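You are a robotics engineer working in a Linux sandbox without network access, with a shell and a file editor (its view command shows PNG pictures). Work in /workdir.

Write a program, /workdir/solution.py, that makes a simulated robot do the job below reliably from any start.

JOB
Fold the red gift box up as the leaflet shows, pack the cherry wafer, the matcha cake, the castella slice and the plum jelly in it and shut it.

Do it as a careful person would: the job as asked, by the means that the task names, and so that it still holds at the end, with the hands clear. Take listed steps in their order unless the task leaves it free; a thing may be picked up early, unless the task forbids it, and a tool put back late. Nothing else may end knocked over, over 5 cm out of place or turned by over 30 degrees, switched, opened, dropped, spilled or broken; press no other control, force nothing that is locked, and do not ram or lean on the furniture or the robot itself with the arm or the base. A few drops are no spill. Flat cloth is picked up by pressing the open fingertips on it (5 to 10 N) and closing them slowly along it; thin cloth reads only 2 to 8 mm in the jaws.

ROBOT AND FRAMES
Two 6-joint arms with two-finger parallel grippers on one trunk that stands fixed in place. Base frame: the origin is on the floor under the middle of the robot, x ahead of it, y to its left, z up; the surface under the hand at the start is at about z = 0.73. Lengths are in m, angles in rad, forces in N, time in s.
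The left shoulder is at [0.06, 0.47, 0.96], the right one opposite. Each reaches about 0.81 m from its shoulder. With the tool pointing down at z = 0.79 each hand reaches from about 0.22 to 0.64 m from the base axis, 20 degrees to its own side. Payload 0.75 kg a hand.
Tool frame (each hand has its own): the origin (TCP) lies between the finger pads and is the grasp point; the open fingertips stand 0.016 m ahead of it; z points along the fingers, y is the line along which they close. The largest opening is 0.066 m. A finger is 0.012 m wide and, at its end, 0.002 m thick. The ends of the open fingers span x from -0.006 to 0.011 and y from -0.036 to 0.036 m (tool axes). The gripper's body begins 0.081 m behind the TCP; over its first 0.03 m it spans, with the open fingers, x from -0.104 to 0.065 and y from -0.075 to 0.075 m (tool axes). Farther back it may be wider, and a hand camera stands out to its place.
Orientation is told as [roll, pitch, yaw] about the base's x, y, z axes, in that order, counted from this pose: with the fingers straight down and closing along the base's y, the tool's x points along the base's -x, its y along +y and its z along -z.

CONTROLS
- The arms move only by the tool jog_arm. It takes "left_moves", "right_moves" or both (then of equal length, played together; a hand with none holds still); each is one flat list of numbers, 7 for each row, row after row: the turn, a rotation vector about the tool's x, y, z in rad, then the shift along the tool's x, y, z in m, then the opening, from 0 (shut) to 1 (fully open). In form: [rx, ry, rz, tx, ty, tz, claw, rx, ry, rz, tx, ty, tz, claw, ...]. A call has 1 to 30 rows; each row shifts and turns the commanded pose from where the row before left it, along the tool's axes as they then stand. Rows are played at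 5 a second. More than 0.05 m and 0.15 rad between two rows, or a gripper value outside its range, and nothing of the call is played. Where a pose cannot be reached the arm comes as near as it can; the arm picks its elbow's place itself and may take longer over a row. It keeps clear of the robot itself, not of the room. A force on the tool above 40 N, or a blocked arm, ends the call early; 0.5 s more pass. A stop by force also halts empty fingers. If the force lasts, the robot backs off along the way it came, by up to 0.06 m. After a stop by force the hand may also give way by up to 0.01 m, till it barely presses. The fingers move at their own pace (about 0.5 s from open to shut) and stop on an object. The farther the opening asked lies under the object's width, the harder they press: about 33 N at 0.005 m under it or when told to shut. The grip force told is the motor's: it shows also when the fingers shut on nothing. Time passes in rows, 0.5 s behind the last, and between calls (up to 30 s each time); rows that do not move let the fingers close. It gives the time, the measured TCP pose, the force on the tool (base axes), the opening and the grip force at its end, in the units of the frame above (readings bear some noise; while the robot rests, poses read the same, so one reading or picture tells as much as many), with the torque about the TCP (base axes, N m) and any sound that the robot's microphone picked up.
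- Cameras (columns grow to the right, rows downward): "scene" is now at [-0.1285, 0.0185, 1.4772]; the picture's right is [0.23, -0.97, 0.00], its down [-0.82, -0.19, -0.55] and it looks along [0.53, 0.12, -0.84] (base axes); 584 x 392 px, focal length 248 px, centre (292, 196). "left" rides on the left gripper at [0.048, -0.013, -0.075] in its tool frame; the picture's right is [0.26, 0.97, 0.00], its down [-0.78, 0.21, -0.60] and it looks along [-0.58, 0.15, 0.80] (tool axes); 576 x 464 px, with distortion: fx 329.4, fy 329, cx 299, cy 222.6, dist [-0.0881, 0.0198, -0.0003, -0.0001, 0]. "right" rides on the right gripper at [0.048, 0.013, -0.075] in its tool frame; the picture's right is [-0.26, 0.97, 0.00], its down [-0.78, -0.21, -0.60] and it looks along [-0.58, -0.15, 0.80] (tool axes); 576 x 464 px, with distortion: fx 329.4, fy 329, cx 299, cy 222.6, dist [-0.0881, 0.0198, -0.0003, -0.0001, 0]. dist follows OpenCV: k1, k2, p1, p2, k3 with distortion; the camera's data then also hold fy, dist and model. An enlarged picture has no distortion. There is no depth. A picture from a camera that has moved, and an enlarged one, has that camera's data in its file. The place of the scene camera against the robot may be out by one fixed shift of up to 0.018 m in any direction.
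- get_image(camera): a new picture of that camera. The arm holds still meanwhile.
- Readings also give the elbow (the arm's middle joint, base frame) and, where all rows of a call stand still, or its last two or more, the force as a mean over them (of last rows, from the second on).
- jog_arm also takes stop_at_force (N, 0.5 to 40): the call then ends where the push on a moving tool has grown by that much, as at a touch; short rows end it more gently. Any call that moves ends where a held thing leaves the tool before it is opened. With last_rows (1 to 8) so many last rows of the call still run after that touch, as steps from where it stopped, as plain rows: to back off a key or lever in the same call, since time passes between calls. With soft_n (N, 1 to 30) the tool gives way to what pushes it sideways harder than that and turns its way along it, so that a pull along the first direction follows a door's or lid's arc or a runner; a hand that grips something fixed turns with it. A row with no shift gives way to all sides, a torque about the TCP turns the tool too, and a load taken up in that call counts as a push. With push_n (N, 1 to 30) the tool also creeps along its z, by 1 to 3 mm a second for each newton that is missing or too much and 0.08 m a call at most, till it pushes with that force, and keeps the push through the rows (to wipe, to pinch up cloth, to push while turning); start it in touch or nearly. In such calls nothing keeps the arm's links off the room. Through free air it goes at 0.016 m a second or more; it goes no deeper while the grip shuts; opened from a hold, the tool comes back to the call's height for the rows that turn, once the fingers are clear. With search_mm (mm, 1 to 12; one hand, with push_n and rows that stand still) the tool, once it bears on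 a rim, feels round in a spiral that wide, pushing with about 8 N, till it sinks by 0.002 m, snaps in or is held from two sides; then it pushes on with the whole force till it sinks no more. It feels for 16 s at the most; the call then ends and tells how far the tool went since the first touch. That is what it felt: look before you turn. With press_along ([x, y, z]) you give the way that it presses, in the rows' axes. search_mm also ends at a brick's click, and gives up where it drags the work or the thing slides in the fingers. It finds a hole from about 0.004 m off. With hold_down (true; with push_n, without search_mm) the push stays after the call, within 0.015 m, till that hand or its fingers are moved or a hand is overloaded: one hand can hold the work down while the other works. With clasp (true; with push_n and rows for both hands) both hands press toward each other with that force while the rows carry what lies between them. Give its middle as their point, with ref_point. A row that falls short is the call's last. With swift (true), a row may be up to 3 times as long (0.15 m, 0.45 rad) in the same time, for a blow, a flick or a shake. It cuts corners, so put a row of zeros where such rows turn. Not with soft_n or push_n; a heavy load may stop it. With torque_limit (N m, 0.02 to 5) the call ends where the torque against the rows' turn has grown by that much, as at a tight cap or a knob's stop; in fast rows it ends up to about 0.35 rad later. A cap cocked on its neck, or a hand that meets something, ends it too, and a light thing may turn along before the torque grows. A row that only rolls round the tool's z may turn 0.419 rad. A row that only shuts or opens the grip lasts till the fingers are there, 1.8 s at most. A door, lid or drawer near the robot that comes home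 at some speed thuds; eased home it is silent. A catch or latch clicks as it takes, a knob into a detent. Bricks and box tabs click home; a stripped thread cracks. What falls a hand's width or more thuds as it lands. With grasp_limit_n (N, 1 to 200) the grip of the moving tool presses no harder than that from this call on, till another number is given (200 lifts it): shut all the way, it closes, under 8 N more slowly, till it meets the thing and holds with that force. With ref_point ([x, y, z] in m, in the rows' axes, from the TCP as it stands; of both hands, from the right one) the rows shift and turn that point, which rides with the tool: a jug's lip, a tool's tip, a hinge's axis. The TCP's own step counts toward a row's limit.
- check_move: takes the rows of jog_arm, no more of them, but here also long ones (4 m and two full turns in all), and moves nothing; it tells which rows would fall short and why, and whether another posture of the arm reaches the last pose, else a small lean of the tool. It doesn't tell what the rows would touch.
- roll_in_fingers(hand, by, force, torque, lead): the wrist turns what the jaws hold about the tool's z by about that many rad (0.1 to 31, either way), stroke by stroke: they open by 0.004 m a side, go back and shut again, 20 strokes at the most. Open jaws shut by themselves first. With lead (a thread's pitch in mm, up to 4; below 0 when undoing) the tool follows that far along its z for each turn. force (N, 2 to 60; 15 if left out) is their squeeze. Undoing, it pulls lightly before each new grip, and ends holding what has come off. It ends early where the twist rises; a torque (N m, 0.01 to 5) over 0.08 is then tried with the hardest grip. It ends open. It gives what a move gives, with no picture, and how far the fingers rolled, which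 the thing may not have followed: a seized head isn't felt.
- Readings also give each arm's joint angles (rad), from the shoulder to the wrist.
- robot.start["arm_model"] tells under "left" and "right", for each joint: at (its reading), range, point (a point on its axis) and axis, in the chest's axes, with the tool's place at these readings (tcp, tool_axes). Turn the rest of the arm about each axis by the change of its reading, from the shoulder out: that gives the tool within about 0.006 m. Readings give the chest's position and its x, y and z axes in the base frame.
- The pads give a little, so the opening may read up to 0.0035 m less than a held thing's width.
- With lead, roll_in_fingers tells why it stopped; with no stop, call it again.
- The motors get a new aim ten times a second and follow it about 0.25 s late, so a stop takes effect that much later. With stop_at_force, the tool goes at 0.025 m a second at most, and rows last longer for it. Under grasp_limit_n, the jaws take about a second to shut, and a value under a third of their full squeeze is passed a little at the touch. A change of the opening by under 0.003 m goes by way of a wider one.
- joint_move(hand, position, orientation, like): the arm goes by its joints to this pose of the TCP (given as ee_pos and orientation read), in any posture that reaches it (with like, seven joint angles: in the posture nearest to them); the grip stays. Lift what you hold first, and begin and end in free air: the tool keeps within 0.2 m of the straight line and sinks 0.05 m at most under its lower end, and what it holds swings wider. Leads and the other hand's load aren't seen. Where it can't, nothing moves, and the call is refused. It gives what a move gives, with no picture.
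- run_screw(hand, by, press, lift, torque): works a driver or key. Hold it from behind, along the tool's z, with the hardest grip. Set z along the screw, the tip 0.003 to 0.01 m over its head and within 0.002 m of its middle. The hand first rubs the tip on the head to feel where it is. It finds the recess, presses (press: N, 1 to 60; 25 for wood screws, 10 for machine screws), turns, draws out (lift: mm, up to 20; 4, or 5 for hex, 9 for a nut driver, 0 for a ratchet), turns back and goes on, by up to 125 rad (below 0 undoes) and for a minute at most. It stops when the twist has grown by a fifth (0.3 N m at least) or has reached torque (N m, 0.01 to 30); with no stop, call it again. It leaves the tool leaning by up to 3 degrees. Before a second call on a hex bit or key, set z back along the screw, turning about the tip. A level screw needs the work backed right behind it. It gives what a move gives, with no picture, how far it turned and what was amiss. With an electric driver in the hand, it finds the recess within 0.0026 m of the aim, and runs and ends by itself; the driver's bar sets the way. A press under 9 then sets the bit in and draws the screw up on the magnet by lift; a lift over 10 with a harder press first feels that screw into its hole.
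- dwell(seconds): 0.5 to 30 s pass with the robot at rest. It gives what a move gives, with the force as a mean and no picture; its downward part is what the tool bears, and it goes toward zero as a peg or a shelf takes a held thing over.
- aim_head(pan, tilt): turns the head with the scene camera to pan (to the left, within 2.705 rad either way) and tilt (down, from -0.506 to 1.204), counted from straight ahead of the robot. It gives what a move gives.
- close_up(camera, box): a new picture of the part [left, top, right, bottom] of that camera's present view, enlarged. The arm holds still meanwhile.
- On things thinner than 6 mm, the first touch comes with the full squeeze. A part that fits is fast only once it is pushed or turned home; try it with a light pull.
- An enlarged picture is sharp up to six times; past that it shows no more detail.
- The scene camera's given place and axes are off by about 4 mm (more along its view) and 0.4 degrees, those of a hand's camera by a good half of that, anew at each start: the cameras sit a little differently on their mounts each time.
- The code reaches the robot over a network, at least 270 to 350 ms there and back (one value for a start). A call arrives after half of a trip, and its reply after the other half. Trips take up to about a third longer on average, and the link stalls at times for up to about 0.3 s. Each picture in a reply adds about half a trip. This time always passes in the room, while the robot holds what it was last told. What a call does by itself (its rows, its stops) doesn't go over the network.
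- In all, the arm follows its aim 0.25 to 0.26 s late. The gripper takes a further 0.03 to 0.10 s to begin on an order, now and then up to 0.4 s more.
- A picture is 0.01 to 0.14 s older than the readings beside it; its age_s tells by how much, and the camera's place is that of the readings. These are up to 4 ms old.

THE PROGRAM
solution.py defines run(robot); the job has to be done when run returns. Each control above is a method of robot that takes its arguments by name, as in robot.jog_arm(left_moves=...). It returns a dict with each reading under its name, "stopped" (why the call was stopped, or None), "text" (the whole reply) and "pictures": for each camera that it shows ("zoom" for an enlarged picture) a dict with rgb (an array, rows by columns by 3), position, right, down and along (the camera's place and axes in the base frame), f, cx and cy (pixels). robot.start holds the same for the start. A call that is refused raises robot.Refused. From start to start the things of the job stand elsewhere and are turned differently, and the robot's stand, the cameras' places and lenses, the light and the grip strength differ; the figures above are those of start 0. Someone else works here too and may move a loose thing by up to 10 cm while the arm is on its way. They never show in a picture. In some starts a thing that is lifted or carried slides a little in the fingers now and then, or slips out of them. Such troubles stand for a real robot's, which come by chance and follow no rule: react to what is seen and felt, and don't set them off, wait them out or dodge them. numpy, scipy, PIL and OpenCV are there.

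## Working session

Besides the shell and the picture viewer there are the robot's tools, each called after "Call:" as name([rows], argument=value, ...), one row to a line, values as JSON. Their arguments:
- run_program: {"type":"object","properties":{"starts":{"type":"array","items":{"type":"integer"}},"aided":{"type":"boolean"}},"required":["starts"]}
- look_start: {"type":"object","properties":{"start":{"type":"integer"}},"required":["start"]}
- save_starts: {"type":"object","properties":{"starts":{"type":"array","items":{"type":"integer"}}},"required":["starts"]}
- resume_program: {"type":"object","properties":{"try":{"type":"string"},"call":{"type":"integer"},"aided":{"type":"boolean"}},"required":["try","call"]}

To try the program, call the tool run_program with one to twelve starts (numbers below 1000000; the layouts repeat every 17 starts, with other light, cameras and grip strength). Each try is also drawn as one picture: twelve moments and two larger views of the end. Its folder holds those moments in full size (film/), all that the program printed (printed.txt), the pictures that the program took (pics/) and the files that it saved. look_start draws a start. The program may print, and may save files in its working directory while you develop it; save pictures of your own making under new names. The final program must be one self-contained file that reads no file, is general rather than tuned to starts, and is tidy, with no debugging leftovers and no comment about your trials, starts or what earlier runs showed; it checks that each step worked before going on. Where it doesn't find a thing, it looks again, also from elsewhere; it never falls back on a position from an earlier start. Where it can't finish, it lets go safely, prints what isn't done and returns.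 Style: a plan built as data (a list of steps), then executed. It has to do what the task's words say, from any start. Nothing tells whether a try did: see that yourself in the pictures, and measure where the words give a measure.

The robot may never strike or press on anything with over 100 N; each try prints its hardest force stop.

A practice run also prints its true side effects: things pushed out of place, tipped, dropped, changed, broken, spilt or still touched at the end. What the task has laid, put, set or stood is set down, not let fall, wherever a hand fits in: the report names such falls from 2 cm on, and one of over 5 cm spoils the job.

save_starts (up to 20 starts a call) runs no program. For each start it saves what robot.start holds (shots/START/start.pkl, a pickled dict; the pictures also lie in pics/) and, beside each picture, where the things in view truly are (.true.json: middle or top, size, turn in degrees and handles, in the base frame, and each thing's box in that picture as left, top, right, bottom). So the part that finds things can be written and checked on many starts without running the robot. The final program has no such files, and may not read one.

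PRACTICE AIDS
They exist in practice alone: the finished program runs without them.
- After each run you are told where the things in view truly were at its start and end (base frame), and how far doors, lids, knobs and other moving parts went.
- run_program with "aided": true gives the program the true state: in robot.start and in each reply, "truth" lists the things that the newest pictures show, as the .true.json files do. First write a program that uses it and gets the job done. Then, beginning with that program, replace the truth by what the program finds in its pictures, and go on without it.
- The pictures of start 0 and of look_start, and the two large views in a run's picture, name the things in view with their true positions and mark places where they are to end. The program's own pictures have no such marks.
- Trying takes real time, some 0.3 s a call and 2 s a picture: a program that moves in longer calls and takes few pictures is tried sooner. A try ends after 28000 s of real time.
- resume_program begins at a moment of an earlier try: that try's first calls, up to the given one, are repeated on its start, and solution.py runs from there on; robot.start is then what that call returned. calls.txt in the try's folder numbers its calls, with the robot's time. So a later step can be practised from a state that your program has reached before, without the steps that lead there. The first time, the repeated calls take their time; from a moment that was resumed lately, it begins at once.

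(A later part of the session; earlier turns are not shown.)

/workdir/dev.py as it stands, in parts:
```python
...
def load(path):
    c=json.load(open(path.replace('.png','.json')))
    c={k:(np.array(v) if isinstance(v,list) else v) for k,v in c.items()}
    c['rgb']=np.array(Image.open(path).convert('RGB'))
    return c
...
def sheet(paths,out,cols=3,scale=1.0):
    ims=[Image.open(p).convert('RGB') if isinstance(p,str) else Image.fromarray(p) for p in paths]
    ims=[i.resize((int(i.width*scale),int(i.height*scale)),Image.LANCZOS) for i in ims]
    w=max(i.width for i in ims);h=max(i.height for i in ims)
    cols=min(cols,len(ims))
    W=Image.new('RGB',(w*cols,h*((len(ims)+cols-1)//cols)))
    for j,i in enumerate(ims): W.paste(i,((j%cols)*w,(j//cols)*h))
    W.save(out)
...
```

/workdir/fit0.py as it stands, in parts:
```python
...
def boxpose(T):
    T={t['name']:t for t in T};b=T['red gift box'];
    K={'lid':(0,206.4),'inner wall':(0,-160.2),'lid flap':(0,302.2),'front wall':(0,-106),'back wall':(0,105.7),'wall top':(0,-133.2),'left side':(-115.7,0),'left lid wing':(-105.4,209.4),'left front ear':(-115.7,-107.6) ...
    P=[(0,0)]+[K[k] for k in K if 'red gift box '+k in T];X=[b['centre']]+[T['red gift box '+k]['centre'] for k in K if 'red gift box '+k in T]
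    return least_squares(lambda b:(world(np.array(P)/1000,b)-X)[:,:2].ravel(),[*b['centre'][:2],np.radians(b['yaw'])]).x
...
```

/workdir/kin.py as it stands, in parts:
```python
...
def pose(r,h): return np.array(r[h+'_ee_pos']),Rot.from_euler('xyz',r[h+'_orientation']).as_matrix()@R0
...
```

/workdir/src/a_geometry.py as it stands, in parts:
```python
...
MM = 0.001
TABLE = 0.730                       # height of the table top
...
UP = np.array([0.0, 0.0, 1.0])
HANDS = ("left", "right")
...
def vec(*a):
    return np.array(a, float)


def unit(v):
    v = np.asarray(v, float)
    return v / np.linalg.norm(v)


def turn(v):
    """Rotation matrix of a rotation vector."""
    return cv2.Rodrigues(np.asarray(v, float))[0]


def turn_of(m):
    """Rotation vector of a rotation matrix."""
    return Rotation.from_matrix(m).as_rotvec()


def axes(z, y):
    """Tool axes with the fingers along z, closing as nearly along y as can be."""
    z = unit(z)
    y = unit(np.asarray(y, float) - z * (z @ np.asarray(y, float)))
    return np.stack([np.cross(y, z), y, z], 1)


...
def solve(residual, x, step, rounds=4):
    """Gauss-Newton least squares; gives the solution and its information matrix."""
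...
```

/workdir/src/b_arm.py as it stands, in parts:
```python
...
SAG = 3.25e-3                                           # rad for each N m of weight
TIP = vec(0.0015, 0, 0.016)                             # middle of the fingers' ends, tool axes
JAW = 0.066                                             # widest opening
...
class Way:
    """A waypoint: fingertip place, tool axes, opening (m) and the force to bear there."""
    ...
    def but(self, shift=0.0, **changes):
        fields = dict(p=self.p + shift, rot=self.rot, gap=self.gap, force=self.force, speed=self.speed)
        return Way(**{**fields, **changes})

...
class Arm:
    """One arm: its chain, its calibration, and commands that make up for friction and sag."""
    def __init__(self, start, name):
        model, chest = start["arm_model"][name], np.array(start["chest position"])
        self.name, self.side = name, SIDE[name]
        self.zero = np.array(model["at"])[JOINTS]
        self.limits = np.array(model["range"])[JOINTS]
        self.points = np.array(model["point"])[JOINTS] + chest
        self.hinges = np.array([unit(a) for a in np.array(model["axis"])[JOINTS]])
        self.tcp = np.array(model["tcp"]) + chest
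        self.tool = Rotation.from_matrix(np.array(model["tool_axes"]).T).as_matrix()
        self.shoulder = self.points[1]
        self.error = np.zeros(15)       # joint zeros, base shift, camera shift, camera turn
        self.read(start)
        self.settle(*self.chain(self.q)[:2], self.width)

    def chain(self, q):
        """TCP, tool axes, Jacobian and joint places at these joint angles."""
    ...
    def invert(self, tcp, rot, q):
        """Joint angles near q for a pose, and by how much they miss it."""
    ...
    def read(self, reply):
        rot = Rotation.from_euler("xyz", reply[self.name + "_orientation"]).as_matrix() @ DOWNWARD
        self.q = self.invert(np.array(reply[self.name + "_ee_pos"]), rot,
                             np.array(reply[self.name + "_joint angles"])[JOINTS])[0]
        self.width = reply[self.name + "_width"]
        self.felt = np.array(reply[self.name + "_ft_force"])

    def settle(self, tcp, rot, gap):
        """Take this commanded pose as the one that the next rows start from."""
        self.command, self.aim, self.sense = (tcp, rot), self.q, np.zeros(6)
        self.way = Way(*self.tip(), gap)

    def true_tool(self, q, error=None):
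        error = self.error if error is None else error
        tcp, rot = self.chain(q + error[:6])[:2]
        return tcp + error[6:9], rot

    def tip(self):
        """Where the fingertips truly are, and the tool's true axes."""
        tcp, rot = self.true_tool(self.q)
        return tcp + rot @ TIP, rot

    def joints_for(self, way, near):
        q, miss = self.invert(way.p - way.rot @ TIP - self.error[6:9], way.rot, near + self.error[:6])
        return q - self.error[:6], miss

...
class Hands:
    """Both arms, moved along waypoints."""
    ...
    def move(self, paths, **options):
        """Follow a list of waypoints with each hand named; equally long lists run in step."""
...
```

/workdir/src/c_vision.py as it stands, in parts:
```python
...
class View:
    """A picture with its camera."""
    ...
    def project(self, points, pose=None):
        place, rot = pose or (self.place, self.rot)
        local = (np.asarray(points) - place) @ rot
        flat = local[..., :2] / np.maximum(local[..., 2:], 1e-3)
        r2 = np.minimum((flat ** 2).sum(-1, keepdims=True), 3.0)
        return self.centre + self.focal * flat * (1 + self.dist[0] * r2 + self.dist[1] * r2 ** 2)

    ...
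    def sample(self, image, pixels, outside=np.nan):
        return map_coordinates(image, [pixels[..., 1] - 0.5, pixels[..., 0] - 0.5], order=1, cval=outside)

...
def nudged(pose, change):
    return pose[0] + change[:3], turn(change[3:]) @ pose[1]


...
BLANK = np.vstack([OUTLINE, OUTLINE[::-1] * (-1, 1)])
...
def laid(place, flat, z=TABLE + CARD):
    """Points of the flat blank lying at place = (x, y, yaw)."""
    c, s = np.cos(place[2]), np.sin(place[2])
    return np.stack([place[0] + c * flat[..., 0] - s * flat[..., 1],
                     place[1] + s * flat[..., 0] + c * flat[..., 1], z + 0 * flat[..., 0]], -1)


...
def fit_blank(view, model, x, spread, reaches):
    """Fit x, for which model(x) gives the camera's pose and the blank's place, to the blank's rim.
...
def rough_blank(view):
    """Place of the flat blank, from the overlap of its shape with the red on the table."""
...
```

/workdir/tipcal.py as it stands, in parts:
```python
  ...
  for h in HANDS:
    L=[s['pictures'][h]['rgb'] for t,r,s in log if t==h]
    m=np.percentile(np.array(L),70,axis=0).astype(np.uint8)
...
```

View /workdir/pics/s.png

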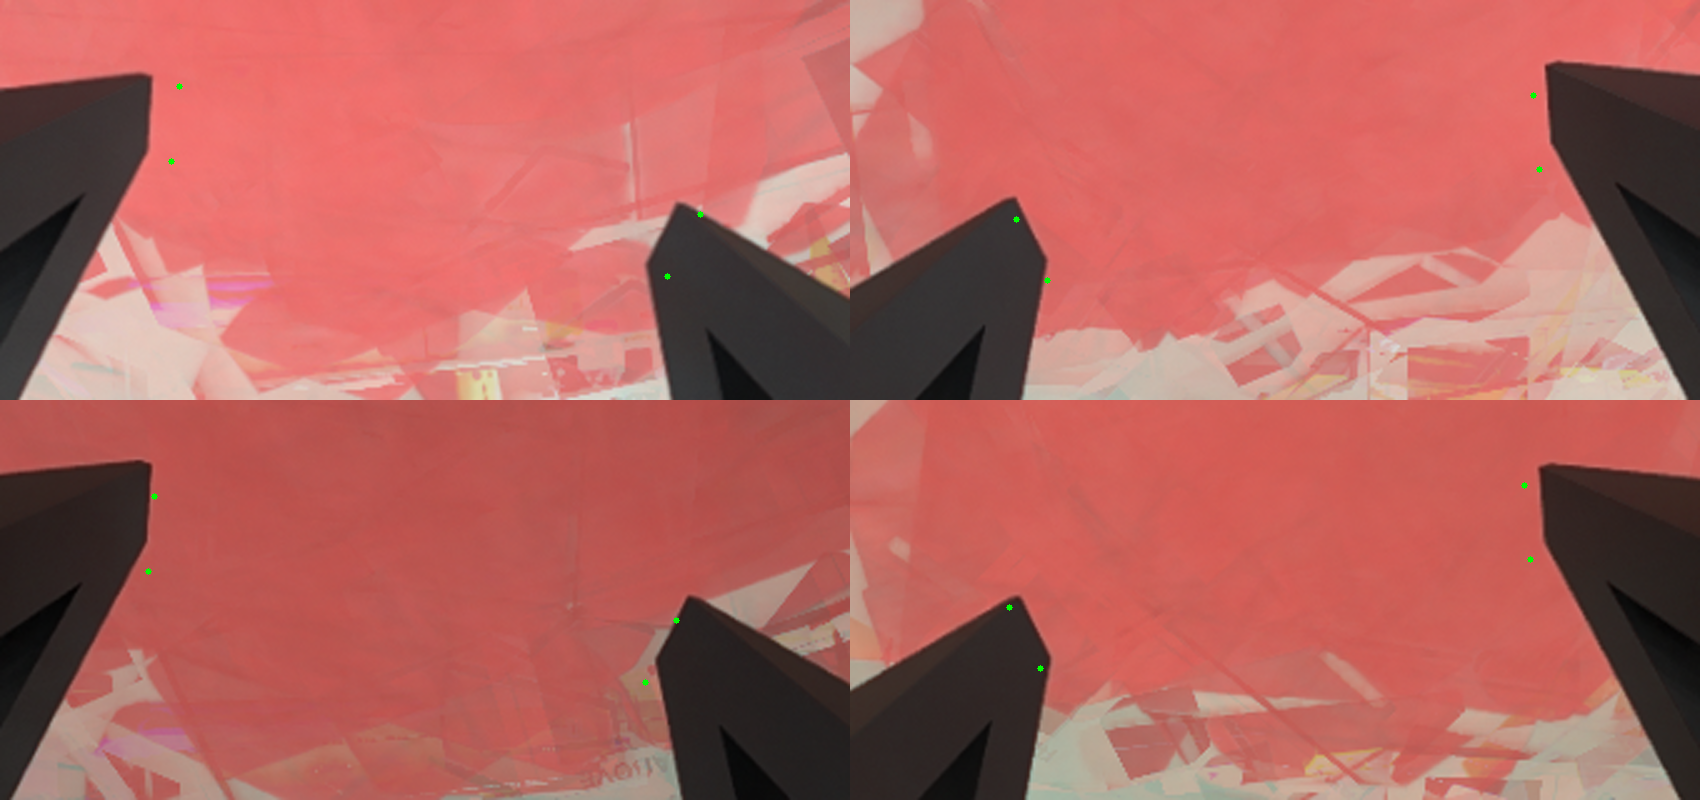

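```bash
cd /workdir/src; cat > d_calibrate.py <<'E'
from c_vision import *  # DEV
# ------------------------------------------------------------- calibration

# Outline of an open finger's end as the hand's camera sees it (tool axes, mm, the +y finger).
FINGER_EDGES = np.array([[(14.0, 42.6, -4), (8.0, 35.2, 16)],
                         [(8.0, 33.5, 16), (-2.5, 33.5, 16)],
                         [(-2.5, 33.5, 16), (-7.6, 36.0, -4)]]) * MM
ERROR_SPREAD = np.r_[[0.012] * 3, [0.04] * 3, [0.008] * 3, [0.002] * 3, [0.003] * 3]
# Views of the blank for calibration: lean away from the shoulder, lean sideways, roll (degrees), aim in x and y.
LOOKS = [(5, 0, 0, 0.0, 0.06), (10, 0, 65, -0.02, 0.10), (45, 0, 60, 0.03, 0.0), (35, 25, -10, 0.04, 0.04),
         (40, -10, -75, -0.02, 0.02), (5, -25, -110, -0.03, 0.16), (0, 15, -60, -0.02, 0.14)]


def finger_mask(view, arm):
    """Where the open fingers hide a hand camera's picture."""
    hull = np.array([(10, 32, 18), (-4, 32, 18), (-24, 38, -48), (10, 37, 18), (30, 60, -48), (-24, 60, -48)]) * MM
    tcp, rot = arm.chain(arm.q)[:2]
    mask = np.zeros(view.rgb.shape[:2], np.uint8)
    for s in (1, -1):
        pixels = view.project(tcp + hull * (1, s, 1) @ rot.T, view.told)
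        cv2.fillConvexPoly(mask, cv2.convexHull(np.clip(pixels, -3000, 3000).astype(np.int32)), 1)
    return cv2.dilate(mask, np.ones((17, 17))) > 0


def hand_camera(arm, q, told, error=None):
    """True pose of a hand's camera, from the pose told with its picture."""
    error = arm.error if error is None else error
    tcp, rot = arm.chain(q)[:2]
    true_tcp, true_rot = arm.true_tool(q, error)
    return (true_tcp + true_rot @ (rot.T @ (told[0] - tcp) + error[9:12]),
            true_rot @ turn(error[12:15]) @ rot.T @ told[1])


def finger_residual(arm, shots):
    """A function of the arm's errors: how far the fingers' ends lie from where the pictures show them."""
    q, view = shots[0]["q"], shots[0]["view"]
    bright = np.percentile([s["view"].smooth.max(2) for s in shots], 75, axis=0)
    along = np.linspace(0.2, 0.8, 5)[:, None]
    ends = np.array([edge * (1, s, 1) for s in (1, -1) for edge in FINGER_EDGES])
    points = np.concatenate([a + along * (b - a) for a, b in ends])
    heading = np.repeat([unit(b - a) for a, b in ends], len(along), 0)

    def pixels(error, points=points):
        tcp, rot = arm.true_tool(q, error)
        return view.project(tcp + points @ rot.T, hand_camera(arm, q, view.told, error))

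    first = pixels(np.zeros(15))
    normals = (pixels(np.zeros(15), points + MM * heading) - first)[:, ::-1] * (-1, 1)
    normals /= np.linalg.norm(normals, axis=1, keepdims=True)
    normals *= np.repeat((1, -1), len(points) // 2)[:, None]
    steps = np.arange(-20, 20.1, 0.5)
    profile = view.sample(bright, first[:, None] + steps[:, None] * normals[:, None], 0.0)
    rise = profile[:, 4:] - profile[:, :-4]
    good = rise.max(1) > 25
    found = first + normals * steps[2:-2][rise.argmax(1)][:, None]
    return lambda error: ((pixels(error) - found) * normals).sum(1)[good] / 2.0


def pose_residual(shot, pose, place):
    """How badly a camera's pose and the blank's place agree with what a picture showed, in spreads."""
    spin = turn(UP * (shot["place"][2] - place[2]))
    position = spin @ (pose[0] - vec(place[0], place[1], 0)) + vec(*shot["place"][:2], 0)
    return shot["weight"] @ np.r_[position - shot["pose"][0], turn_of(spin @ pose[1] @ shot["pose"][1].T)]


def measure_pose(view, pose, place, search):
    """Pose of a camera against the blank, with its weight; None if the picture doesn't tell."""
    tries = [np.zeros(6)]
    if search:
        tries += [np.r_[0, 0, 0, pose[1] @ vec(a, b, 0)] for a, b in 0.07 * vec((1, 0), (-1, 0), (0, 1), (0, -1))]
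    best = None
    for x in tries:
        fit = fit_blank(view, lambda x: (nudged(pose, x), place), x, np.repeat((0.03, 0.12), 3),
                        (40, 28, 18, 10, 5, 3, 3) if search else (14, 8, 4, 3))
        if best is None or fit[2] > best[2]:
            best = fit
        if best[3] > 0.85:
            break
    x, info, agree, share = best
    if agree < 50 or share < 0.6:
        return None
    doubt = 2.0 * np.linalg.inv(info) + np.diag(np.repeat((0.4 * MM, 0.001), 3) ** 2)
    return dict(view=view, pose=nudged(pose, x), place=place, share=share,
                weight=np.linalg.cholesky(np.linalg.inv(doubt)).T)


def leaning(arm, p, out, sideways=0.0, roll=0.0):
    """Tool axes at p: leaning away from the shoulder and towards the robot's front, then rolled (degrees)."""
    away = unit((p - arm.shoulder) * (1, 1, 0))
    across = np.cross(UP, away)
    z = unit(away * np.tan(np.radians(out)) + arm.side * across * np.tan(np.radians(sideways)) - UP)
    return axes(z, across) @ turn(UP * np.radians(-arm.side * roll))
E
cat > e_robot.py <<'E'
from d_calibrate import *  # DEV
# ------------------------------------------------------ looking and moving

HEAD = dict(pan=0.0, tilt=0.93)


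class Bench:
    """The robot at its table: calibrated hands and cameras."""

    def __init__(self, robot):
        self.robot = robot
        self.hands = Hands(robot)
        self.scene_error = np.zeros(6)
        self.scene = None

    def picture(self, camera):
        reply = self.robot.get_image(camera=camera)
        view = View(reply["pictures"][camera])
        if camera == "scene":
            view.place, view.rot = nudged(view.told, self.scene_error)
            self.scene = view
        else:
            arm = self.hands[camera]
            view.place, view.rot = hand_camera(arm, arm.q, view.told)
            view.hidden = finger_mask(view, arm)
        return view

    def close_up(self, points, margin=8):
        """An enlarged scene picture that shows these points."""
        pixels = self.scene.project(points)
        low, high = pixels.min(0) - margin, pixels.max(0) + margin
        size = self.scene.size * np.clip(((high - low) / self.scene.size).max(), 1 / 6, 1)
        corner = np.clip((low + high - size) / 2, 0, self.scene.size - size)
        reply = self.robot.close_up(camera="scene", box=[int(a) for a in (*corner, *(corner + size))])
        view = View(reply["pictures"]["zoom"])
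        view.place, view.rot = nudged(view.told, self.scene_error)
        return view

    def rest_way(self, name):
        arm = self.hands[name]
        p = vec(0.30, 0.43 * arm.side, 0.96)
        return Way(p, DOWNWARD, JAW, speed=0.24)

    def park(self, names=HANDS):
        paths = {}
        for name in names:
            way = self.hands[name].way
            lifted = way.but(p=vec(*way.p[:2], max(way.p[2], 0.88)), force=np.zeros(3), speed=0.2)
            paths[name] = [lifted, self.rest_way(name)]
        self.hands.move(paths)

    def find_blank(self):
        """Place of the flat blank, and the enlarged picture that showed it."""
        place = rough_blank(self.picture("scene"))
        if place is None:
            return None, None
        view = self.close_up(laid(place, BLANK))
        place, _, agree, _ = fit_blank(view, lambda x: ((view.place, view.rot), x), place, vec(0.05, 0.05, 0.2),
                                       (20, 12, 8, 5))
        return place, view

    def look_round(self, name, place):
        """Pictures of the blank from one hand in many postures; its errors are fitted as they come."""
        arm, shots = self.hands[name], []
        middle = laid(place, vec(0, 0.06))
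        for out, sideways, roll, dx, dy in LOOKS:
            aim = middle + vec(dx, arm.side * dy, 0)
            rot = leaning(arm, aim, out, sideways, roll)
            p = aim - rot @ vec(-0.055, 0, 0.12)
            way = Way(vec(p[0], p[1], max(p[2], 0.84)), rot, JAW, speed=0.2)
            while arm.joints_for(way.but(0.03 * unit(way.p - arm.shoulder)), arm.q)[1] > MM:
                way = way.but(0.02 * unit((arm.shoulder - way.p) * (1, 1, 0)))
            self.hands.move({name: [way, way]})
            view = self.picture(name)
            shot = measure_pose(view, (view.place, view.rot), place, True)
            print(name, 'look', np.round(arm.q, 2), shot and round(shot['share'], 2))  # DEV
            if shot:
                shots.append(dict(shot, q=arm.q))
                arm.error = solve(lambda e: self.arm_residual(arm, shots, e, place), arm.error, 1e-5, 2)[0]
        return shots

    @staticmethod
    def arm_residual(arm, shots, error, place):
        return np.concatenate([pose_residual(s, hand_camera(arm, s["q"], s["view"].told, error), place)
                               for s in shots] + [error / ERROR_SPREAD])

    def calibrate(self):
        """Fit the errors of both arms and all cameras, using the flat blank as the target; gives its place."""
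        self.park()
        self.robot.aim_head(**HEAD)
        place, view = self.find_blank()
        scene = measure_pose(view, (view.place, view.rot), place, False)
        shots = {}
        for name in HANDS:
            shots[name] = self.look_round(name, place)
            self.park([name])
        arms = [self.hands[name] for name in HANDS]
        fingers = [finger_residual(arm, shots[arm.name]) for arm in arms]

        def residual(x):
            parts = [pose_residual(scene, nudged(view.told, x[3:9]), x[:3]), x[3:9] / np.repeat((0.012, 0.006), 3)]
            for arm, finger, error in zip(arms, fingers, x[9:].reshape(2, 15)):
                gaps = finger(error)
                parts += [self.arm_residual(arm, shots[arm.name], error, x[:3]), gaps / (1 + gaps ** 2) ** 0.25]
            return np.concatenate(parts)

        x = solve(residual, np.r_[place, self.scene_error, arms[0].error, arms[1].error], 1e-5, 5)[0]
        print('calib', np.round(x[:3], 4), 'scene', np.round(x[3:9] * 1e3, 1), 'chi', np.sum(residual(x) ** 2), len(residual(x)), 'share', scene['share'])  # DEV
        print(np.round(x[9:].reshape(2, 15) * 1e3, 1), [np.round(f(e) * 2, 1) for f, e in zip(fingers, x[9:].reshape(2, 15))])  # DEV
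        self.scene_error = x[3:9]
        for arm, error in zip(arms, x[9:].reshape(2, 15)):
            arm.error = error
            arm.way = Way(*arm.tip(), arm.way.gap)
        return x[:3]
E
cd /workdir; cat > tipcal2.py <<'E'
import sys,pickle;sys.path.insert(0,'src')
from e_robot import *
import d_calibrate as D, fit0
np.set_printoptions(linewidth=200,suppress=True,precision=2)
ims=[];FS=[]
for run in ('runs/004_start6','runs/004_start10'):
  st,log=pickle.load(open(run+'/log.pkl','rb'));place=fit0.boxpose(st['truth'])
  for h in HANDS:
    a=Arm(st,h);shots=[]
    for t,r,s in log:
        if t!=h: continue
        a.read(r);v=View(s['pictures'][h]);v.place,v.rot=hand_camera(a,a.q,v.told);v.hidden=finger_mask(v,a)
        sh=measure_pose(v,(v.place,v.rot),place,True)
        if sh:
            shots.append(dict(sh,q=a.q));a.error=solve(lambda e:Bench.arm_residual(a,shots,e,place),a.error,1e-5,2)[0]
    e,info=solve(lambda e:Bench.arm_residual(a,shots,e,place),a.error,1e-5,2)
    print(h,len(shots),np.array([s['share'] for s in shots]),np.sum(Bench.arm_residual(a,shots,e,place)**2))
    print(e*1e3,'\n',np.sqrt(np.diag(np.linalg.inv(info)))*1e3)
    print((finger_residual(a,shots)(e)*2))
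    FS.append((a,shots,e))
    im=v.rgb.copy();im[v.hidden]//=2;im[v.hidden,2]+=100;ims.append(im)
pickle.dump(FS,open('FS.pkl','wb'))
import dev;dev.sheet(ims,'pics/s.png',4,0.7)
E
time python3 tipcal2.py
```

```text
left 14 [0.98 0.82 1.   0.82 0.95 1.01 1.   1.   1.   1.02 0.78 0.75 1.   0.83] 24.542308663302563
[-15.7   -1.4    2.28  49.56 -35.38 -63.21  -5.67   2.69   2.27   2.17   1.02  -0.7   -0.08   2.4    0.21] 
 [0.99 2.26 2.18 0.78 0.58 3.2  0.64 0.62 0.77 0.19 0.26 0.57 0.6  0.61 2.98]
[  7.17   6.36   5.54   4.71   3.88  -8.3   -8.34  -7.87  -8.41  -7.74  -8.13  -9.01  -9.4  -10.77   3.12   1.86   1.08   0.29  -0.01   6.42   5.94   5.97   5.49   5.52   5.4    4.39   3.88   3.36
   2.85]
right 14 [1.   0.99 0.94 0.88 0.87 0.96 1.   0.84 0.99 0.86 0.87 1.   1.   0.99] 32.56260913248705
[-12.77   7.24   0.01  20.42 -15.93  20.69  -4.33  -1.35   3.09   1.3   -1.15   0.97  -1.19  -1.27   0.25] 
 [0.88 3.92 3.82 0.94 0.64 3.25 0.74 0.76 1.18 0.19 0.24 0.52 0.65 0.58 2.98]
[-3.53 -4.34 -5.15 -5.99 -5.83 -0.35 -0.31 -0.27 -0.73 -0.2   2.27  1.73  1.18  0.13 -0.41 -0.51 -0.82 -1.65 -2.48 -3.32 -3.4  -3.41 -3.41 -3.42 -3.43 -0.24 -0.64 -1.53 -1.92 -2.81]
left 14 [0.98 0.85 1.   0.82 1.   1.   1.   1.   1.   0.97 0.75 0.76 0.99 0.82] 21.21610216043155
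[  4.66   1.68  -6.1    4.46  -3.2  -31.74  -1.53   1.77   0.27   0.3    0.86   0.76   1.52  -1.37   0.1 ] 
 [0.97 2.27 2.16 0.74 0.59 3.19 0.62 0.6  0.77 0.18 0.25 0.54 0.6  0.56 2.98]
[ 0.4  -0.02 -0.95 -1.88 -2.81 -1.06 -1.06 -1.07 -1.07 -1.08  1.03  0.58 -0.36 -0.8  -1.74  0.37 -0.58 -1.53 -2.48 -2.94 -3.08 -3.05 -3.02 -2.99 -2.97 -1.08 -2.13 -2.68 -3.24 -4.3 ]
right 14 [0.93 0.99 0.97 0.94 1.   0.94 1.   0.89 1.   0.94 0.84 0.97 0.93 0.98] 59.299360705147855
[ 12.35   8.28   0.32 -55.47  43.12  14.89   7.61   4.46   0.79   2.1   -1.18  -2.73  -2.53  -1.96   0.27] 
 [0.93 3.89 3.8  0.88 0.66 3.24 0.73 0.75 1.16 0.18 0.24 0.5  0.66 0.54 2.98]
[ 4.61  3.71  2.8   1.88  0.96  3.41  3.42  3.43  3.44  3.45  2.43  1.9   1.37  0.84  0.31  9.13  8.26  7.39  6.01  5.13 -0.15 -0.7  -0.74 -0.78 -0.83 -3.56 -4.42 -5.27 -6.12 -6.96]
real	0m32.240s
user	0m30.296s
sys	0m1.745s
```

View /workdir/pics/s.png

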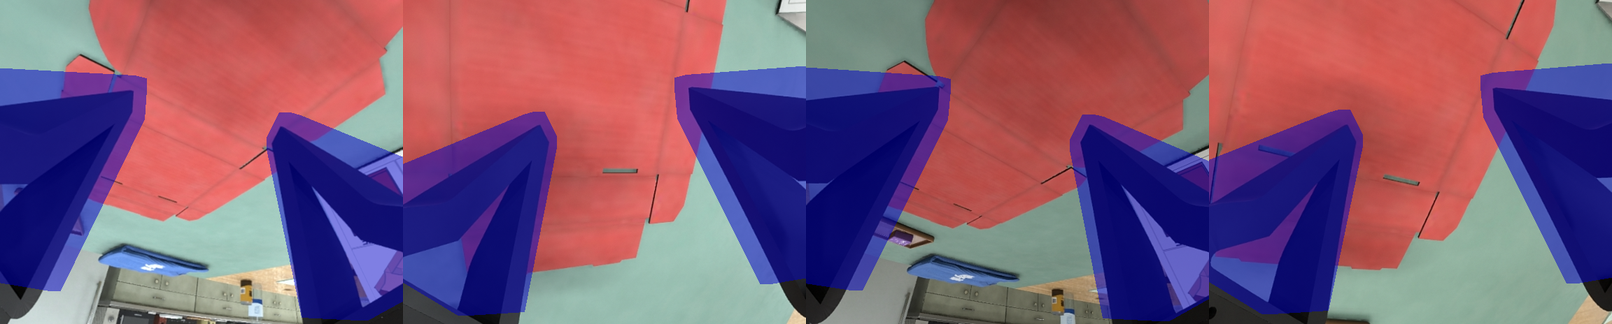

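```bash
cd /workdir; cat > tipcal3.py <<'E'
import sys,pickle;sys.path.insert(0,'src')
from e_robot import *
np.set_printoptions(linewidth=200,suppress=True,precision=2)
FS=pickle.load(open('FS.pkl','rb'))
for a,shots,e in FS:
    f=finger_residual(a,shots);place=shots[0]['place']
    x,info=solve(lambda x:np.r_[f(np.r_[np.zeros(9),x])*2,x/np.repeat((.003,.003),3)],np.zeros(6),1e-5)
    tcp,rot=a.chain(shots[0]['q'])[:2];told=rot.T@(shots[0]['view'].told[0]-tcp)
    print(a.name,'told',told*1e3,'finger',x*1e3,'-> cam',(told+x[:3])*1e3,'blank',e[9:]*1e3,(told+e[9:12])*1e3,'rms',np.std(f(np.r_[np.zeros(9),x])*2))
    print('   told spread',np.std([a.chain(s['q'])[1].T@(s['view'].told[0]-a.chain(s['q'])[0]) for s in shots],0)*1e3)
    def cam(s,z,mode):
        q=s['q'];told=s['view'].told;tcp,rot=a.chain(q)[:2];p2,r2=a.chain(q+z[:6])[:2]
        if mode=='scale': p2=tcp+(p2-tcp)*(1+z[15])
        if mode=='sep': p2=a.chain(q+z[:6]+z[15:21])[0]
        if mode=='tool': p2=p2+r2@z[15:18]
        return p2+z[6:9]+r2@(rot.T@(told[0]-tcp)+z[9:12]),r2@turn(z[12:15])@rot.T@told[1]
    for mode,sg in(('none',1),('scale',1),('sep',0.03),('tool',0.005)):
        R=lambda z:np.concatenate([pose_residual(s,cam(s,z,mode),place) for s in shots]+[z[:15]/ERROR_SPREAD,z[15:]/sg,(z[9:15]-x)/np.repeat((.0003,.002),3)])
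        z=solve(R,np.r_[e,np.zeros(6)],1e-5)[0];print('   ',mode,np.sum(R(z)**2).round(1),z*1e3)
E
time python3 tipcal3.py
```

```text
left told [ 47.47 -14.28 -74.44] finger [ 4.3   2.94 -2.29  0.11 -1.61 -2.94] -> cam [ 51.77 -11.34 -76.73] blank [ 2.17  1.02 -0.7  -0.08  2.4   0.21] [ 49.65 -13.25 -75.14] rms 0.8995032116461283
   told spread [0.37 0.64 0.27]
    none 89.7 [-15.49  -2.18   3.89  49.26 -35.05 -63.24  -4.5    1.47   1.25   2.89   1.84  -2.09   1.34   0.94   0.18   0.     0.     0.     0.     0.     0.  ]
    scale 89.0 [-15.6   -2.04   3.95  49.6  -35.37 -63.59  -4.36   1.46   1.35   2.91   1.79  -2.13   1.2    0.96   0.26 -26.15   0.     0.     0.     0.     0.  ]
    sep 85.5 [-15.59   0.33   1.48  50.3  -34.76 -64.12  -4.51   1.21   0.93   3.     1.83  -2.07   1.25   0.89   0.15  -0.07  -3.98   3.23  -4.26  -0.8   -0.4 ]
    tool 35.7 [-15.67  -1.27   2.38  49.64 -35.34 -65.44  -5.55   2.59   2.26   4.19   2.87  -2.24   0.07   2.02  -1.9   -1.96  -1.89   1.45   0.     0.     0.  ]
right told [ 48.74  12.77 -75.46] finger [ 1.19 -1.26 -1.07 -1.63 -1.95  4.97] -> cam [ 49.93  11.51 -76.54] blank [ 1.3  -1.15  0.97 -1.19 -1.27  0.25] [ 50.04  11.62 -74.49] rms 0.9559303780947654
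   told spread [0.86 0.63 0.26]
    none 46.2 [-12.15   2.85   4.31  20.11 -15.37  18.34  -3.14  -0.09   0.89   1.18  -1.2   -0.56  -1.62  -1.3    3.43   0.     0.     0.     0.     0.     0.  ]
    scale 45.1 [ -12.66    2.93    4.48   20.64  -15.92   17.55   -2.89   -0.25    0.68    1.21   -1.11   -0.62   -1.33   -1.29    3.3  -102.44    0.      0.      0.      0.      0.  ]
    sep 25.8 [-13.32   3.38   3.46  19.07 -15.93  18.17   0.81  -2.05   2.39   1.07  -1.15  -0.8   -1.46  -0.89   3.31   8.79   1.83   2.32   3.74   1.44   0.04]
    tool 34.7 [-12.75   7.48  -0.19  20.44 -15.93  17.45  -4.34  -1.4    3.17   1.17  -1.23  -1.04  -1.23  -1.34   3.46   0.12   0.22   2.05   0.     0.     0.  ]
left told [ 48.49 -12.4  -74.35] finger [ 0.76  0.14 -1.11  0.42 -2.21 -1.99] -> cam [ 49.25 -12.26 -75.46] blank [ 0.3   0.86  0.76  1.52 -1.37  0.1 ] [ 48.79 -11.54 -73.59] rms 0.9633573080256438
   told spread [0.66 0.47 0.27]
    none 38.3 [  5.08   0.4   -5.1    4.4   -2.56 -33.26  -0.75   1.19  -1.16   0.4    0.71  -0.62   1.28  -1.41  -2.06   0.     0.     0.     0.     0.     0.  ]
    scale 31.8 [   5.38    4.26   -8.5     5.44   -3.27  -33.84   -1.01   -0.26   -0.02    0.47    0.64   -0.67    0.86   -1.44   -1.98 -528.79    0.      0.      0.      0.      0.  ]
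    sep 27.1 [  5.07  -1.53  -2.38   5.85  -3.6  -34.46  -1.61   0.11  -1.35   0.52   0.58  -0.71   0.76  -1.52  -1.91  -2.43   1.79  -3.55  -5.52   3.32   0.11]
    tool 22.3 [  4.67   1.76  -6.13   4.51  -3.24 -33.18  -1.54   1.8    0.32   0.74   0.14  -1.08   1.45  -1.42  -1.31  -0.45   0.65   1.88   0.     0.     0.  ]
right told [ 47.72  13.28 -76.46] finger [ 3.22 -1.74 -1.77 -4.08 -1.94  9.11] -> cam [ 50.94  11.54 -78.23] blank [ 2.1  -1.18 -2.73 -2.53 -1.96  0.27] [ 49.82  12.09 -79.2 ] rms 1.0066793961664904
   told spread [0.56 0.61 0.44]
    none 85.7 [ 12.2   12.96  -4.04 -55.4   42.79   9.66   7.03   3.58   2.5    2.39  -1.11  -2.05  -2.85  -2.34   5.12   0.     0.     0.     0.     0.     0.  ]
    scale 81.8 [ 12.65  12.64  -4.12 -56.23  43.66  10.51   6.83   3.28   1.99   2.35  -1.26  -1.91  -3.31  -2.24   5.33 -58.79   0.     0.     0.     0.     0.  ]
    sep 74.4 [ 12.39   5.73   3.04 -56.99  43.03  10.96   7.34   1.77   1.09   2.33  -1.19  -1.97  -3.19  -2.07   5.21   1.72   6.53 -10.25   6.    -0.29  -0.45]
    tool 66.8 [ 12.45   7.91   0.66 -55.57  43.28   8.99   7.74   4.58   0.55   3.15  -1.7   -1.73  -2.74  -1.98   6.31  -1.1    0.76  -1.2    0.     0.     0.  ]
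real	0m29.465s
user	0m28.268s
sys	0m0.740s
```

```bash
cd /workdir; python3 - <<'E'
import re
s=open('src/b_arm.py').read()
s=s.replace("""        self.read(start)
""","""        self.read(start)
        self.mount = None               # the hand camera's told pose in tool axes
""")
s=s.replace("""    def settle(self""","""    def read_camera(self, place, rot):
        \"\"\"Joint angles from the camera pose told with a picture, which is newer than the last reading.\"\"\"
        if self.mount is None:
            tcp, tool = self.chain(self.q)[:2]
            self.mount = (tool.T @ (place - tcp), tool.T @ rot)
        tool = rot @ self.mount[1].T
        self.q = self.invert(place - tool @ self.mount[0], tool, self.q)[0]

    def settle(self""")
open('src/b_arm.py','w').write(s)
s=open('src/e_robot.py').read()
s=s.replace("""        self.scene = None
""","""        self.scene = None
        for name in HANDS:
            self.hands[name].read_camera(*View(robot.start["pictures"][name]).told)
""")
s=s.replace("""            arm = self.hands[camera]
""","""            arm = self.hands[camera]
            arm.read_camera(*view.told)
""")
open('src/e_robot.py','w').write(s)
s=open('src/d_calibrate.py').read()
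s=s.replace("(-24, 38, -48), (10, 37, 18), (30, 60, -48), (-24, 60, -48)]","(-26, 38, -60), (10, 37, 18), (30, 60, -48), (-26, 60, -60)]")
open('src/d_calibrate.py','w').write(s)
s=open('tipcal2.py').read()
s=s.replace("a=Arm(st,h);","a=Arm(st,h);a.read_camera(*View(st['pictures'][h]).told);print(list(log[-1][2].keys()));").replace("v.place,v.rot=hand","a.read_camera(*v.told);v.place,v.rot=hand")
open('tipcal2.py','w').write(s)
E
python3 tipcal2.py | cut -c1-200 | grep -v '^ *\[ *-\?[0-9]'; python3 tipcal3.py | cut -c1-210
```

```text
['stopped', 'text', 'taken', 'truth', 'pictures']
left 14 [0.98 0.81 1.   0.83 1.   1.01 1.   1.   1.   1.02 0.78 0.75 1.   0.83] 24.546898407756036
['stopped', 'text', 'taken', 'truth', 'pictures']
right 14 [1.   0.99 0.94 0.91 0.85 0.94 1.   0.84 0.99 0.86 0.86 1.   1.   0.99] 32.15977383571295
['stopped', 'text', 'taken', 'truth', 'pictures']
left 14 [0.98 0.84 1.   0.82 1.   1.   1.   1.   1.   1.   0.73 0.75 1.   0.82] 20.781234912978466
['stopped', 'text', 'taken', 'truth', 'pictures']
right 14 [1.   0.99 0.97 0.96 1.   0.94 1.   0.89 1.   0.94 0.84 1.   1.   0.98] 53.48944981666954
left told [ 48.29 -12.7  -74.02] finger [ 3.06  0.8  -2.95 -0.01 -1.81 -1.62] -> cam [ 51.35 -11.91 -76.96] blank [ 2.17  0.98 -0.66 -0.11  2.41  0.19] [ 50.46 -11.72 -74.67] rms 0.871231173085675
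   told spread [0. 0. 0.]
    none 48.1 [-15.28  -2.69   3.66  49.59 -34.71 -64.41  -4.62   1.81   0.64   2.46   1.1   -2.43   0.19   1.85  -1.32   0.     0.     0.     0.     0.     0.  ]
    scale 42.9 [-15.62  -2.29   3.82  50.54 -35.65 -65.39  -4.23   1.76   0.93   2.5    0.96  -2.53  -0.22   1.91  -1.12 -73.97   0.     0.     0.     0.     0.  ]
    sep 42.5 [-15.6    0.31   1.18  50.68 -35.53 -65.48  -4.27   1.63   0.89   2.52   0.97  -2.52  -0.22   1.9   -1.14   0.86  -2.77   2.66  -4.48   2.27   0.29]
    tool 32.1 [-15.66  -1.37   2.52  49.71 -35.35 -64.64  -5.56   2.61   2.27   2.99   0.78  -2.88   0.04   2.02  -1.01  -0.75   0.2    2.12   0.     0.     0.  ]
right told [ 47.5   13.24 -76.28] finger [ 2.19 -1.61 -0.11 -2.26 -2.08  6.06] -> cam [ 49.68  11.63 -76.39] blank [ 1.31 -1.1   0.93 -1.11 -1.22  0.27] [ 48.81  12.14 -75.35] rms 1.0370528625868116
   told spread [0. 0. 0.]
    none 48.0 [-12.24   7.17   0.19  20.28 -15.61  18.01  -3.7   -1.07   2.47   1.51  -1.22   0.15  -1.68  -1.65   3.44   0.     0.     0.     0.     0.     0.  ]
    scale 48.0 [-12.34   7.24   0.16  20.39 -15.72  17.85  -3.65  -1.1    2.42   1.51  -1.2    0.13  -1.63  -1.64   3.42 -20.46   0.     0.     0.     0.     0.  ]
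    sep 34.0 [-13.11   4.02   2.94  19.15 -15.74  18.11  -0.48  -2.84   3.66   1.42  -1.24  -0.    -1.74  -1.3    3.44   7.15   5.07  -1.7    4.14   0.2    0.41]
    tool 36.3 [-12.74   7.31  -0.03  20.51 -15.91  16.74  -4.27  -1.4    3.11   2.13  -1.57  -0.11  -1.23  -1.32   4.22  -0.85   0.63   1.07   0.     0.     0.  ]
left told [ 47.76 -11.71 -74.14] finger [ 1.49 -0.43 -1.17 -0.34 -2.27 -0.05] -> cam [ 49.25 -12.14 -75.31] blank [ 0.34  0.86  0.76  1.48 -1.35  0.08] [ 48.1  -10.85 -73.38] rms 0.9684942509641032
   told spread [0. 0. 0.]
    none 58.9 [  5.25   0.35  -4.98   4.31  -2.57 -32.07  -0.56   1.25  -1.13   0.6    0.58  -0.62   0.96  -1.52  -1.2    0.     0.     0.     0.     0.     0.  ]
    scale 50.1 [   5.55    5.     -9.09    5.58   -3.42  -32.86   -0.89   -0.45    0.11    0.68    0.5    -0.68    0.45   -1.57   -1.1  -601.39    0.      0.      0.      0.      0.  ]
    sep 43.8 [  5.07  -1.5   -2.29   6.11  -3.73 -33.69  -1.27   0.19  -1.3    0.75   0.42  -0.73   0.32  -1.63  -1.    -1.88   1.59  -3.36  -6.98   3.66   0.36]
    tool 22.6 [  4.68   1.65  -6.08   4.46  -3.25 -31.77  -1.51   1.79   0.31   1.45  -0.41  -1.14   1.35  -1.39   0.01  -1.11   1.24   1.95   0.     0.     0.  ]
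right told [ 47.12  12.47 -76.16] finger [ 3.71 -0.83 -2.07 -2.28 -1.93  5.48] -> cam [ 50.83  11.64 -78.22] blank [ 2.08 -1.17 -2.59 -2.43 -1.75  0.27] [ 49.2   11.3  -78.74] rms 0.9436721171872445
   told spread [0. 0. 0.]
    none 78.6 [ 12.56  13.23  -4.79 -55.57  43.13  11.71   7.09   3.31   2.34   2.5   -0.95  -2.15  -2.4   -2.22   3.63   0.     0.     0.     0.     0.     0.  ]
    scale 78.4 [ 12.67  13.17  -4.82 -55.79  43.35  11.92   7.04   3.24   2.21   2.49  -0.99  -2.11  -2.53  -2.21   3.69 -14.99   0.     0.     0.     0.     0.  ]
    sep 69.9 [ 12.22   5.71   2.98 -56.46  42.64  12.12   7.83   1.52   0.75   2.49  -0.92  -2.18  -2.39  -2.08   3.57   3.18   6.4  -10.67   3.14   1.91   0.35]
    tool 57.2 [ 12.61   8.     0.25 -55.64  43.32  11.75   7.68   4.4    0.63   3.62  -0.81  -2.02  -2.48  -1.78   3.82  -1.57  -0.21  -0.72   0.     0.     0.  ]
```

```bash
cd /workdir; cat > tipcal4.py <<'E'
import sys,pickle;sys.path.insert(0,'src')
from e_robot import *
import d_calibrate as D
np.set_printoptions(linewidth=200,suppress=True,precision=1)
FS=pickle.load(open('FS.pkl','rb'))
E0=D.FINGER_EDGES.copy()
def R(z):
    E=E0.copy();E[0,0,0]+=z[0];E[0,1,0]+=z[1];E[1,:,1]+=z[2];E[2,0,0]+=z[3];E[2,1,0]+=z[4];E[1,0,0]+=z[1];E[1,1,0]+=z[3];E[2,0,1]+=z[2]
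    D.FINGER_EDGES=E
    return np.concatenate([finger_residual(a,s[:6])(e)*2 for a,s,e in FS])
z=solve(R,np.zeros(5),7e-4,2)[0];r=R(z);print(D.FINGER_EDGES.tolist(),r.std(),r.shape);print(r)
E
python3 tipcal4.py
```

```text
Traceback (most recent call last):
  File "/workdir/tipcal4.py", line 11, in <module>
    z=solve(R,np.zeros(5),7e-4,2)[0];r=R(z);print(D.FINGER_EDGES.tolist(),r.std(),r.shape);print(r)
      ~~~~~^^^^^^^^^^^^^^^^^^^^^^
  File "/workdir/src/a_geometry.py", line 64, in solve
    jac = np.stack([(residual(x + d) - r) / s for d, s in zip(np.diag(step), step)], 1)
                     ~~~~~~~~~~~~~~~~^~~
ValueError: operands could not be broadcast together with shapes (119,) (120,) 
```

```bash
cd /workdir; sed -i 's/return lambda error: ((pixels(error) - found) \* normals).sum(1)\[good\] \/ 2.0/return lambda error: ((pixels(error) - found) * normals).sum(1) * good \/ 3.0/' src/d_calibrate.py; sed -i 's/(e)\*2/(e)*3/; s/print(D.FINGER_EDGES.tolist()/print(D.FINGER_EDGES*1e3/' tipcal4.py; python3 tipcal4.py
```

```text
[[[ 12.4  42.6  -4. ]
  [  8.5  35.2  16. ]]

 [[  8.5  33.   16. ]
  [ -1.2  33.   16. ]]

 [[ -1.2  33.   16. ]
  [-10.9  36.   -4. ]]] 2.3746697122858325 (120,)
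[-3.8 -3.6 -3.4 -2.8 -2.6 -1.9 -2.  -2.  -2.  -2.1  0.2  0.8  0.9  1.   1.6 -4.2 -3.5 -3.8 -2.7 -2.5  0.  -0.4 -0.4 -0.4 -0.4  0.2  0.1  0.1  0.1  0.1 -2.8 -1.6 -1.5 -1.3 -1.2  3.3  3.4  3.4  3.4
  3.   2.5  2.4  2.9  2.8  2.8  0.9  1.1  0.8  0.9  1.6 -1.4 -1.9 -2.  -2.  -2.  -2.7 -2.1 -2.  -1.9 -1.4 -2.3 -1.8 -1.7 -1.1 -1.   1.5  2.   1.5  2.   1.5  2.   2.6  2.6  2.7  3.2 -0.2 -0.2  0.3
  0.9  0.9 -3.6 -3.6 -3.6 -3.5 -3.5 -3.8 -3.8 -3.8 -3.9 -4.5  3.   3.1  3.1  3.7  3.8  1.8  1.4  1.9  1.4  1.4 -0.6 -0.6 -0.6 -0.6 -0.7  4.   4.2  3.9  4.5  4.6  0.   2.1  2.1  2.   2.  -1.3 -1.2
 -0.6 -0.4 -0.3]
```

```bash
cd /workdir; python3 - <<'E'
s=open('src/d_calibrate.py').read()
a=s.index('FINGER_EDGES = ');b=s.index('ERROR_SPREAD')
s=s[:a]+"""FINGER_EDGES = np.array([[(12.4, 42.6, -4), (8.5, 35.2, 16)],
                         [(8.5, 33.0, 16), (-1.2, 33.0, 16)],
                         [(-1.2, 33.0, 16), (-10.9, 36.0, -4)]]) * MM
"""+s[b:]
open('src/d_calibrate.py','w').write(s)
s=open('src/b_arm.py').read().replace("vec(0.0015, 0, 0.016) ","vec(0.003, 0, 0.016)  ")
open('src/b_arm.py','w').write(s)
E
cat > exp.py <<'E'
import sys,pickle;sys.path.insert(0,'/workdir/src')
from e_robot import *
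np.set_printoptions(linewidth=200,suppress=True,precision=4)
def truth(T):
    if not T: return ''
    o=[]
    for t in T:
        n=t['name']
        if n=='red gift box': o.insert(0,'box %s %g tilt %g'%(t['centre'],t['yaw'],t['tilt']))
        elif 'now' in t and abs(t['now'])>0.5: o.append('%s %g'%(n[13:].replace('left ','L').replace('right ','R'),t['now']))
    return '; '.join(o)
def save(b,extra,name='state'):
    pickle.dump(({h:vars(b.hands[h]) for h in HANDS},b.scene_error,extra),open(name+'.pkl','wb'))
def restore(robot,path):
    b=Bench.__new__(Bench);b.robot=robot;b.hands=Hands(robot);b.scene=None
    A,b.scene_error,extra=pickle.load(open(path,'rb'))
    for h in HANDS: vars(b.hands[h]).update(A[h])
    return b,extra
class Frame:
    def __init__(s,place): s.o=vec(place[0],place[1],TABLE);s.R=turn(UP*place[2])
    def p(s,*a): return s.o+s.R@vec(*a)*MM
    def d(s,*a): return s.R@vec(*a)
    def inv(s,p): return s.R.T@(p-s.o)/MM
E
cat > solution.py <<'E'
import sys;sys.path.insert(0,'/workdir')
from exp import *
def run(robot):
    b=Bench(robot);place=b.calibrate();save(b,place)
E
```

```text
(no output)
```

Call:
run_program(starts=[6], aided=true)

```text
start 6: the program crashed; ended at 13 s after 8 calls; force stops 0; side effects: none; picture: runs/006_start6/film.png
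truly, at the start (base frame, m): red gift box middle [0.454, -0.016, 0.731], turned 5.0 degrees; cherry wafer middle [0.376, 0.439, 0.743], turned -66.0 degrees; red gift box inside top [0.454, -0.014, 0.733], turned 5.0 degrees; matcha cake middle [0.369, -0.412, 0.743], turned 13.0 degrees; castella slice middle [0.469, 0.476, 0.743], turned -71.0 degrees; plum jelly middle [0.341, -0.316, 0.743], turned 22.0 degrees; red gift box left front ear middle [0.349, -0.134, 0.731], turned to -0.0 degrees (shut 90.0, open 0.0); red gift box left side middle [0.339, -0.027, 0.731], turned to 0.0 degrees (shut 90.0, open 0.0); red gift box left lid wing middle [0.329, 0.183, 0.731], turned to 0.0 degrees (shut 90.0, open 0.0); red gift box front wall middle [0.464, -0.121, 0.731], turned to -0.0 degrees (shut 90.0, open 0.0); red gift box lid middle [0.434, 0.19, 0.731], turned to 0.0 degrees (shut 90.0, open 0.0); red gift box wall top middle [0.466, -0.148, 0.731], turned to -0.0 degrees (shut 90.0, open 0.0); red gift box inner wall middle [0.469, -0.175, 0.731], turned to 0.0 degrees (shut 90.0, open 0.0); red gift box lid flap middle [0.425, 0.285, 0.731], turned to 0.0 degrees (shut 90.0, open 0.0); red gift box left back ear middle [0.329, 0.078, 0.731], turned to 0.0 degrees (shut 90.0, open 0.0); red gift box back wall middle [0.444, 0.09, 0.731], turned to -0.0 degrees (shut 90.0, open 0.0)
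truly, at the end (base frame, m): red gift box middle [0.454, -0.016, 0.731], turned 5.0 degrees; cherry wafer middle [0.376, 0.439, 0.743], turned -66.0 degrees; red gift box inside top [0.454, -0.014, 0.733], turned 5.0 degrees; matcha cake middle [0.369, -0.412, 0.743], turned 13.0 degrees; castella slice middle [0.469, 0.476, 0.743], turned -71.0 degrees; plum jelly middle [0.341, -0.316, 0.743], turned 22.0 degrees; red gift box left lid wing middle [0.329, 0.183, 0.731], turned to 0.0 degrees (shut 90.0, open 0.0); red gift box left back ear middle [0.329, 0.078, 0.731], turned to 0.0 degrees (shut 90.0, open 0.0); red gift box back wall middle [0.444, 0.09, 0.731], turned to -0.0 degrees (shut 90.0, open 0.0); red gift box lid middle [0.434, 0.19, 0.731], turned to 0.0 degrees (shut 90.0, open 0.0); red gift box left side middle [0.339, -0.027, 0.731], turned to 0.0 degrees (shut 90.0, open 0.0); red gift box lid flap middle [0.425, 0.285, 0.731], turned to 0.0 degrees (shut 90.0, open 0.0); red gift box right lid wing middle [0.539, 0.203, 0.731], turned to 0.0 degrees (shut 90.0, open 0.0); red gift box right back ear middle [0.559, 0.1, 0.731], turned to 0.0 degrees (shut 90.0, open 0.0); brown sweets tray middle [0.355, -0.364, 0.737], turned 17.0 degrees; red gift box right side middle [0.569, -0.005, 0.731], turned to 0.0 degrees (shut 90.0, open 0.0)
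truly, parts that move: red gift box left front ear turns from 90 (shut) to 0 (open) degrees: -0 at the start, -0 to -0 on the way, -0 at the end; red gift box left side turns from 90 (shut) to 0 (open) degrees: 0 at the start, 0 to 0 on the way, 0 at the end; red gift box left lid wing turns from 90 (shut) to 0 (open) degrees: 0 at the start, 0 to 0 on the way, 0 at the end; red gift box front wall turns from 90 (shut) to 0 (open) degrees: -0 at the start, -0 to -0 on the way, -0 at the end; red gift box lid turns from 90 (shut) to 0 (open) degrees: 0 at the start, 0 to 0 on the way, 0 at the end; red gift box wall top turns from 90 (shut) to 0 (open) degrees: -0 at the start, -0 to -0 on the way, -0 at the end; red gift box inner wall turns from 90 (shut) to 0 (open) degrees: 0 at the start, 0 to 0 on the way, 0 at the end; red gift box lid flap turns from 90 (shut) to 0 (open) degrees: 0 at the start, 0 to 0 on the way, 0 at the end
left look [ 0.73  0.48  1.53  0.    1.02 -0.  ] 0.91
left look [ 0.85  0.38  1.73 -0.08  0.88  1.33] 1.0
Traceback (most recent call last):
  File "solution.py", line 4, in run
    b=Bench(robot);place=b.calibrate();save(b,place)
                         ~~~~~~~~~~~^^
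  File "/workdir/src/e_robot.py", line 98, in calibrate
    shots[name] = self.look_round(name, place)
                  ~~~~~~~~~~~~~~~^^^^^^^^^^^^^
  File "/workdir/src/e_robot.py", line 76, in look_round
    self.hands.move({name: [way, way]})
    ~~~~~~~~~~~~~~~^^^^^^^^^^^^^^^^^^^^
  File "/workdir/src/b_arm.py", line 178, in move
    rows = {name + "_moves": [a for way in ways[k:k + 30] for a in self[name].row(way)]
                                                                   ~~~~~~~~~~~~~~^^^^^
  File "/workdir/src/b_arm.py", line 128, in row
    raise Trouble("the %s hand cannot reach %s" % (self.name, np.round(way.p, 3)))
a_geometry.Trouble: the left hand cannot reach [0.288 0.207 0.841]
```

```bash
cd /workdir; tail -2 runs/006*/calls.txt; python3 dev.py 7 0.45 $(ls runs/006_start6/pics/*_{right,left}.png | grep -v 000_)
```

```text
7 12.4 s jog_arm
8 12.8 s get_image
```

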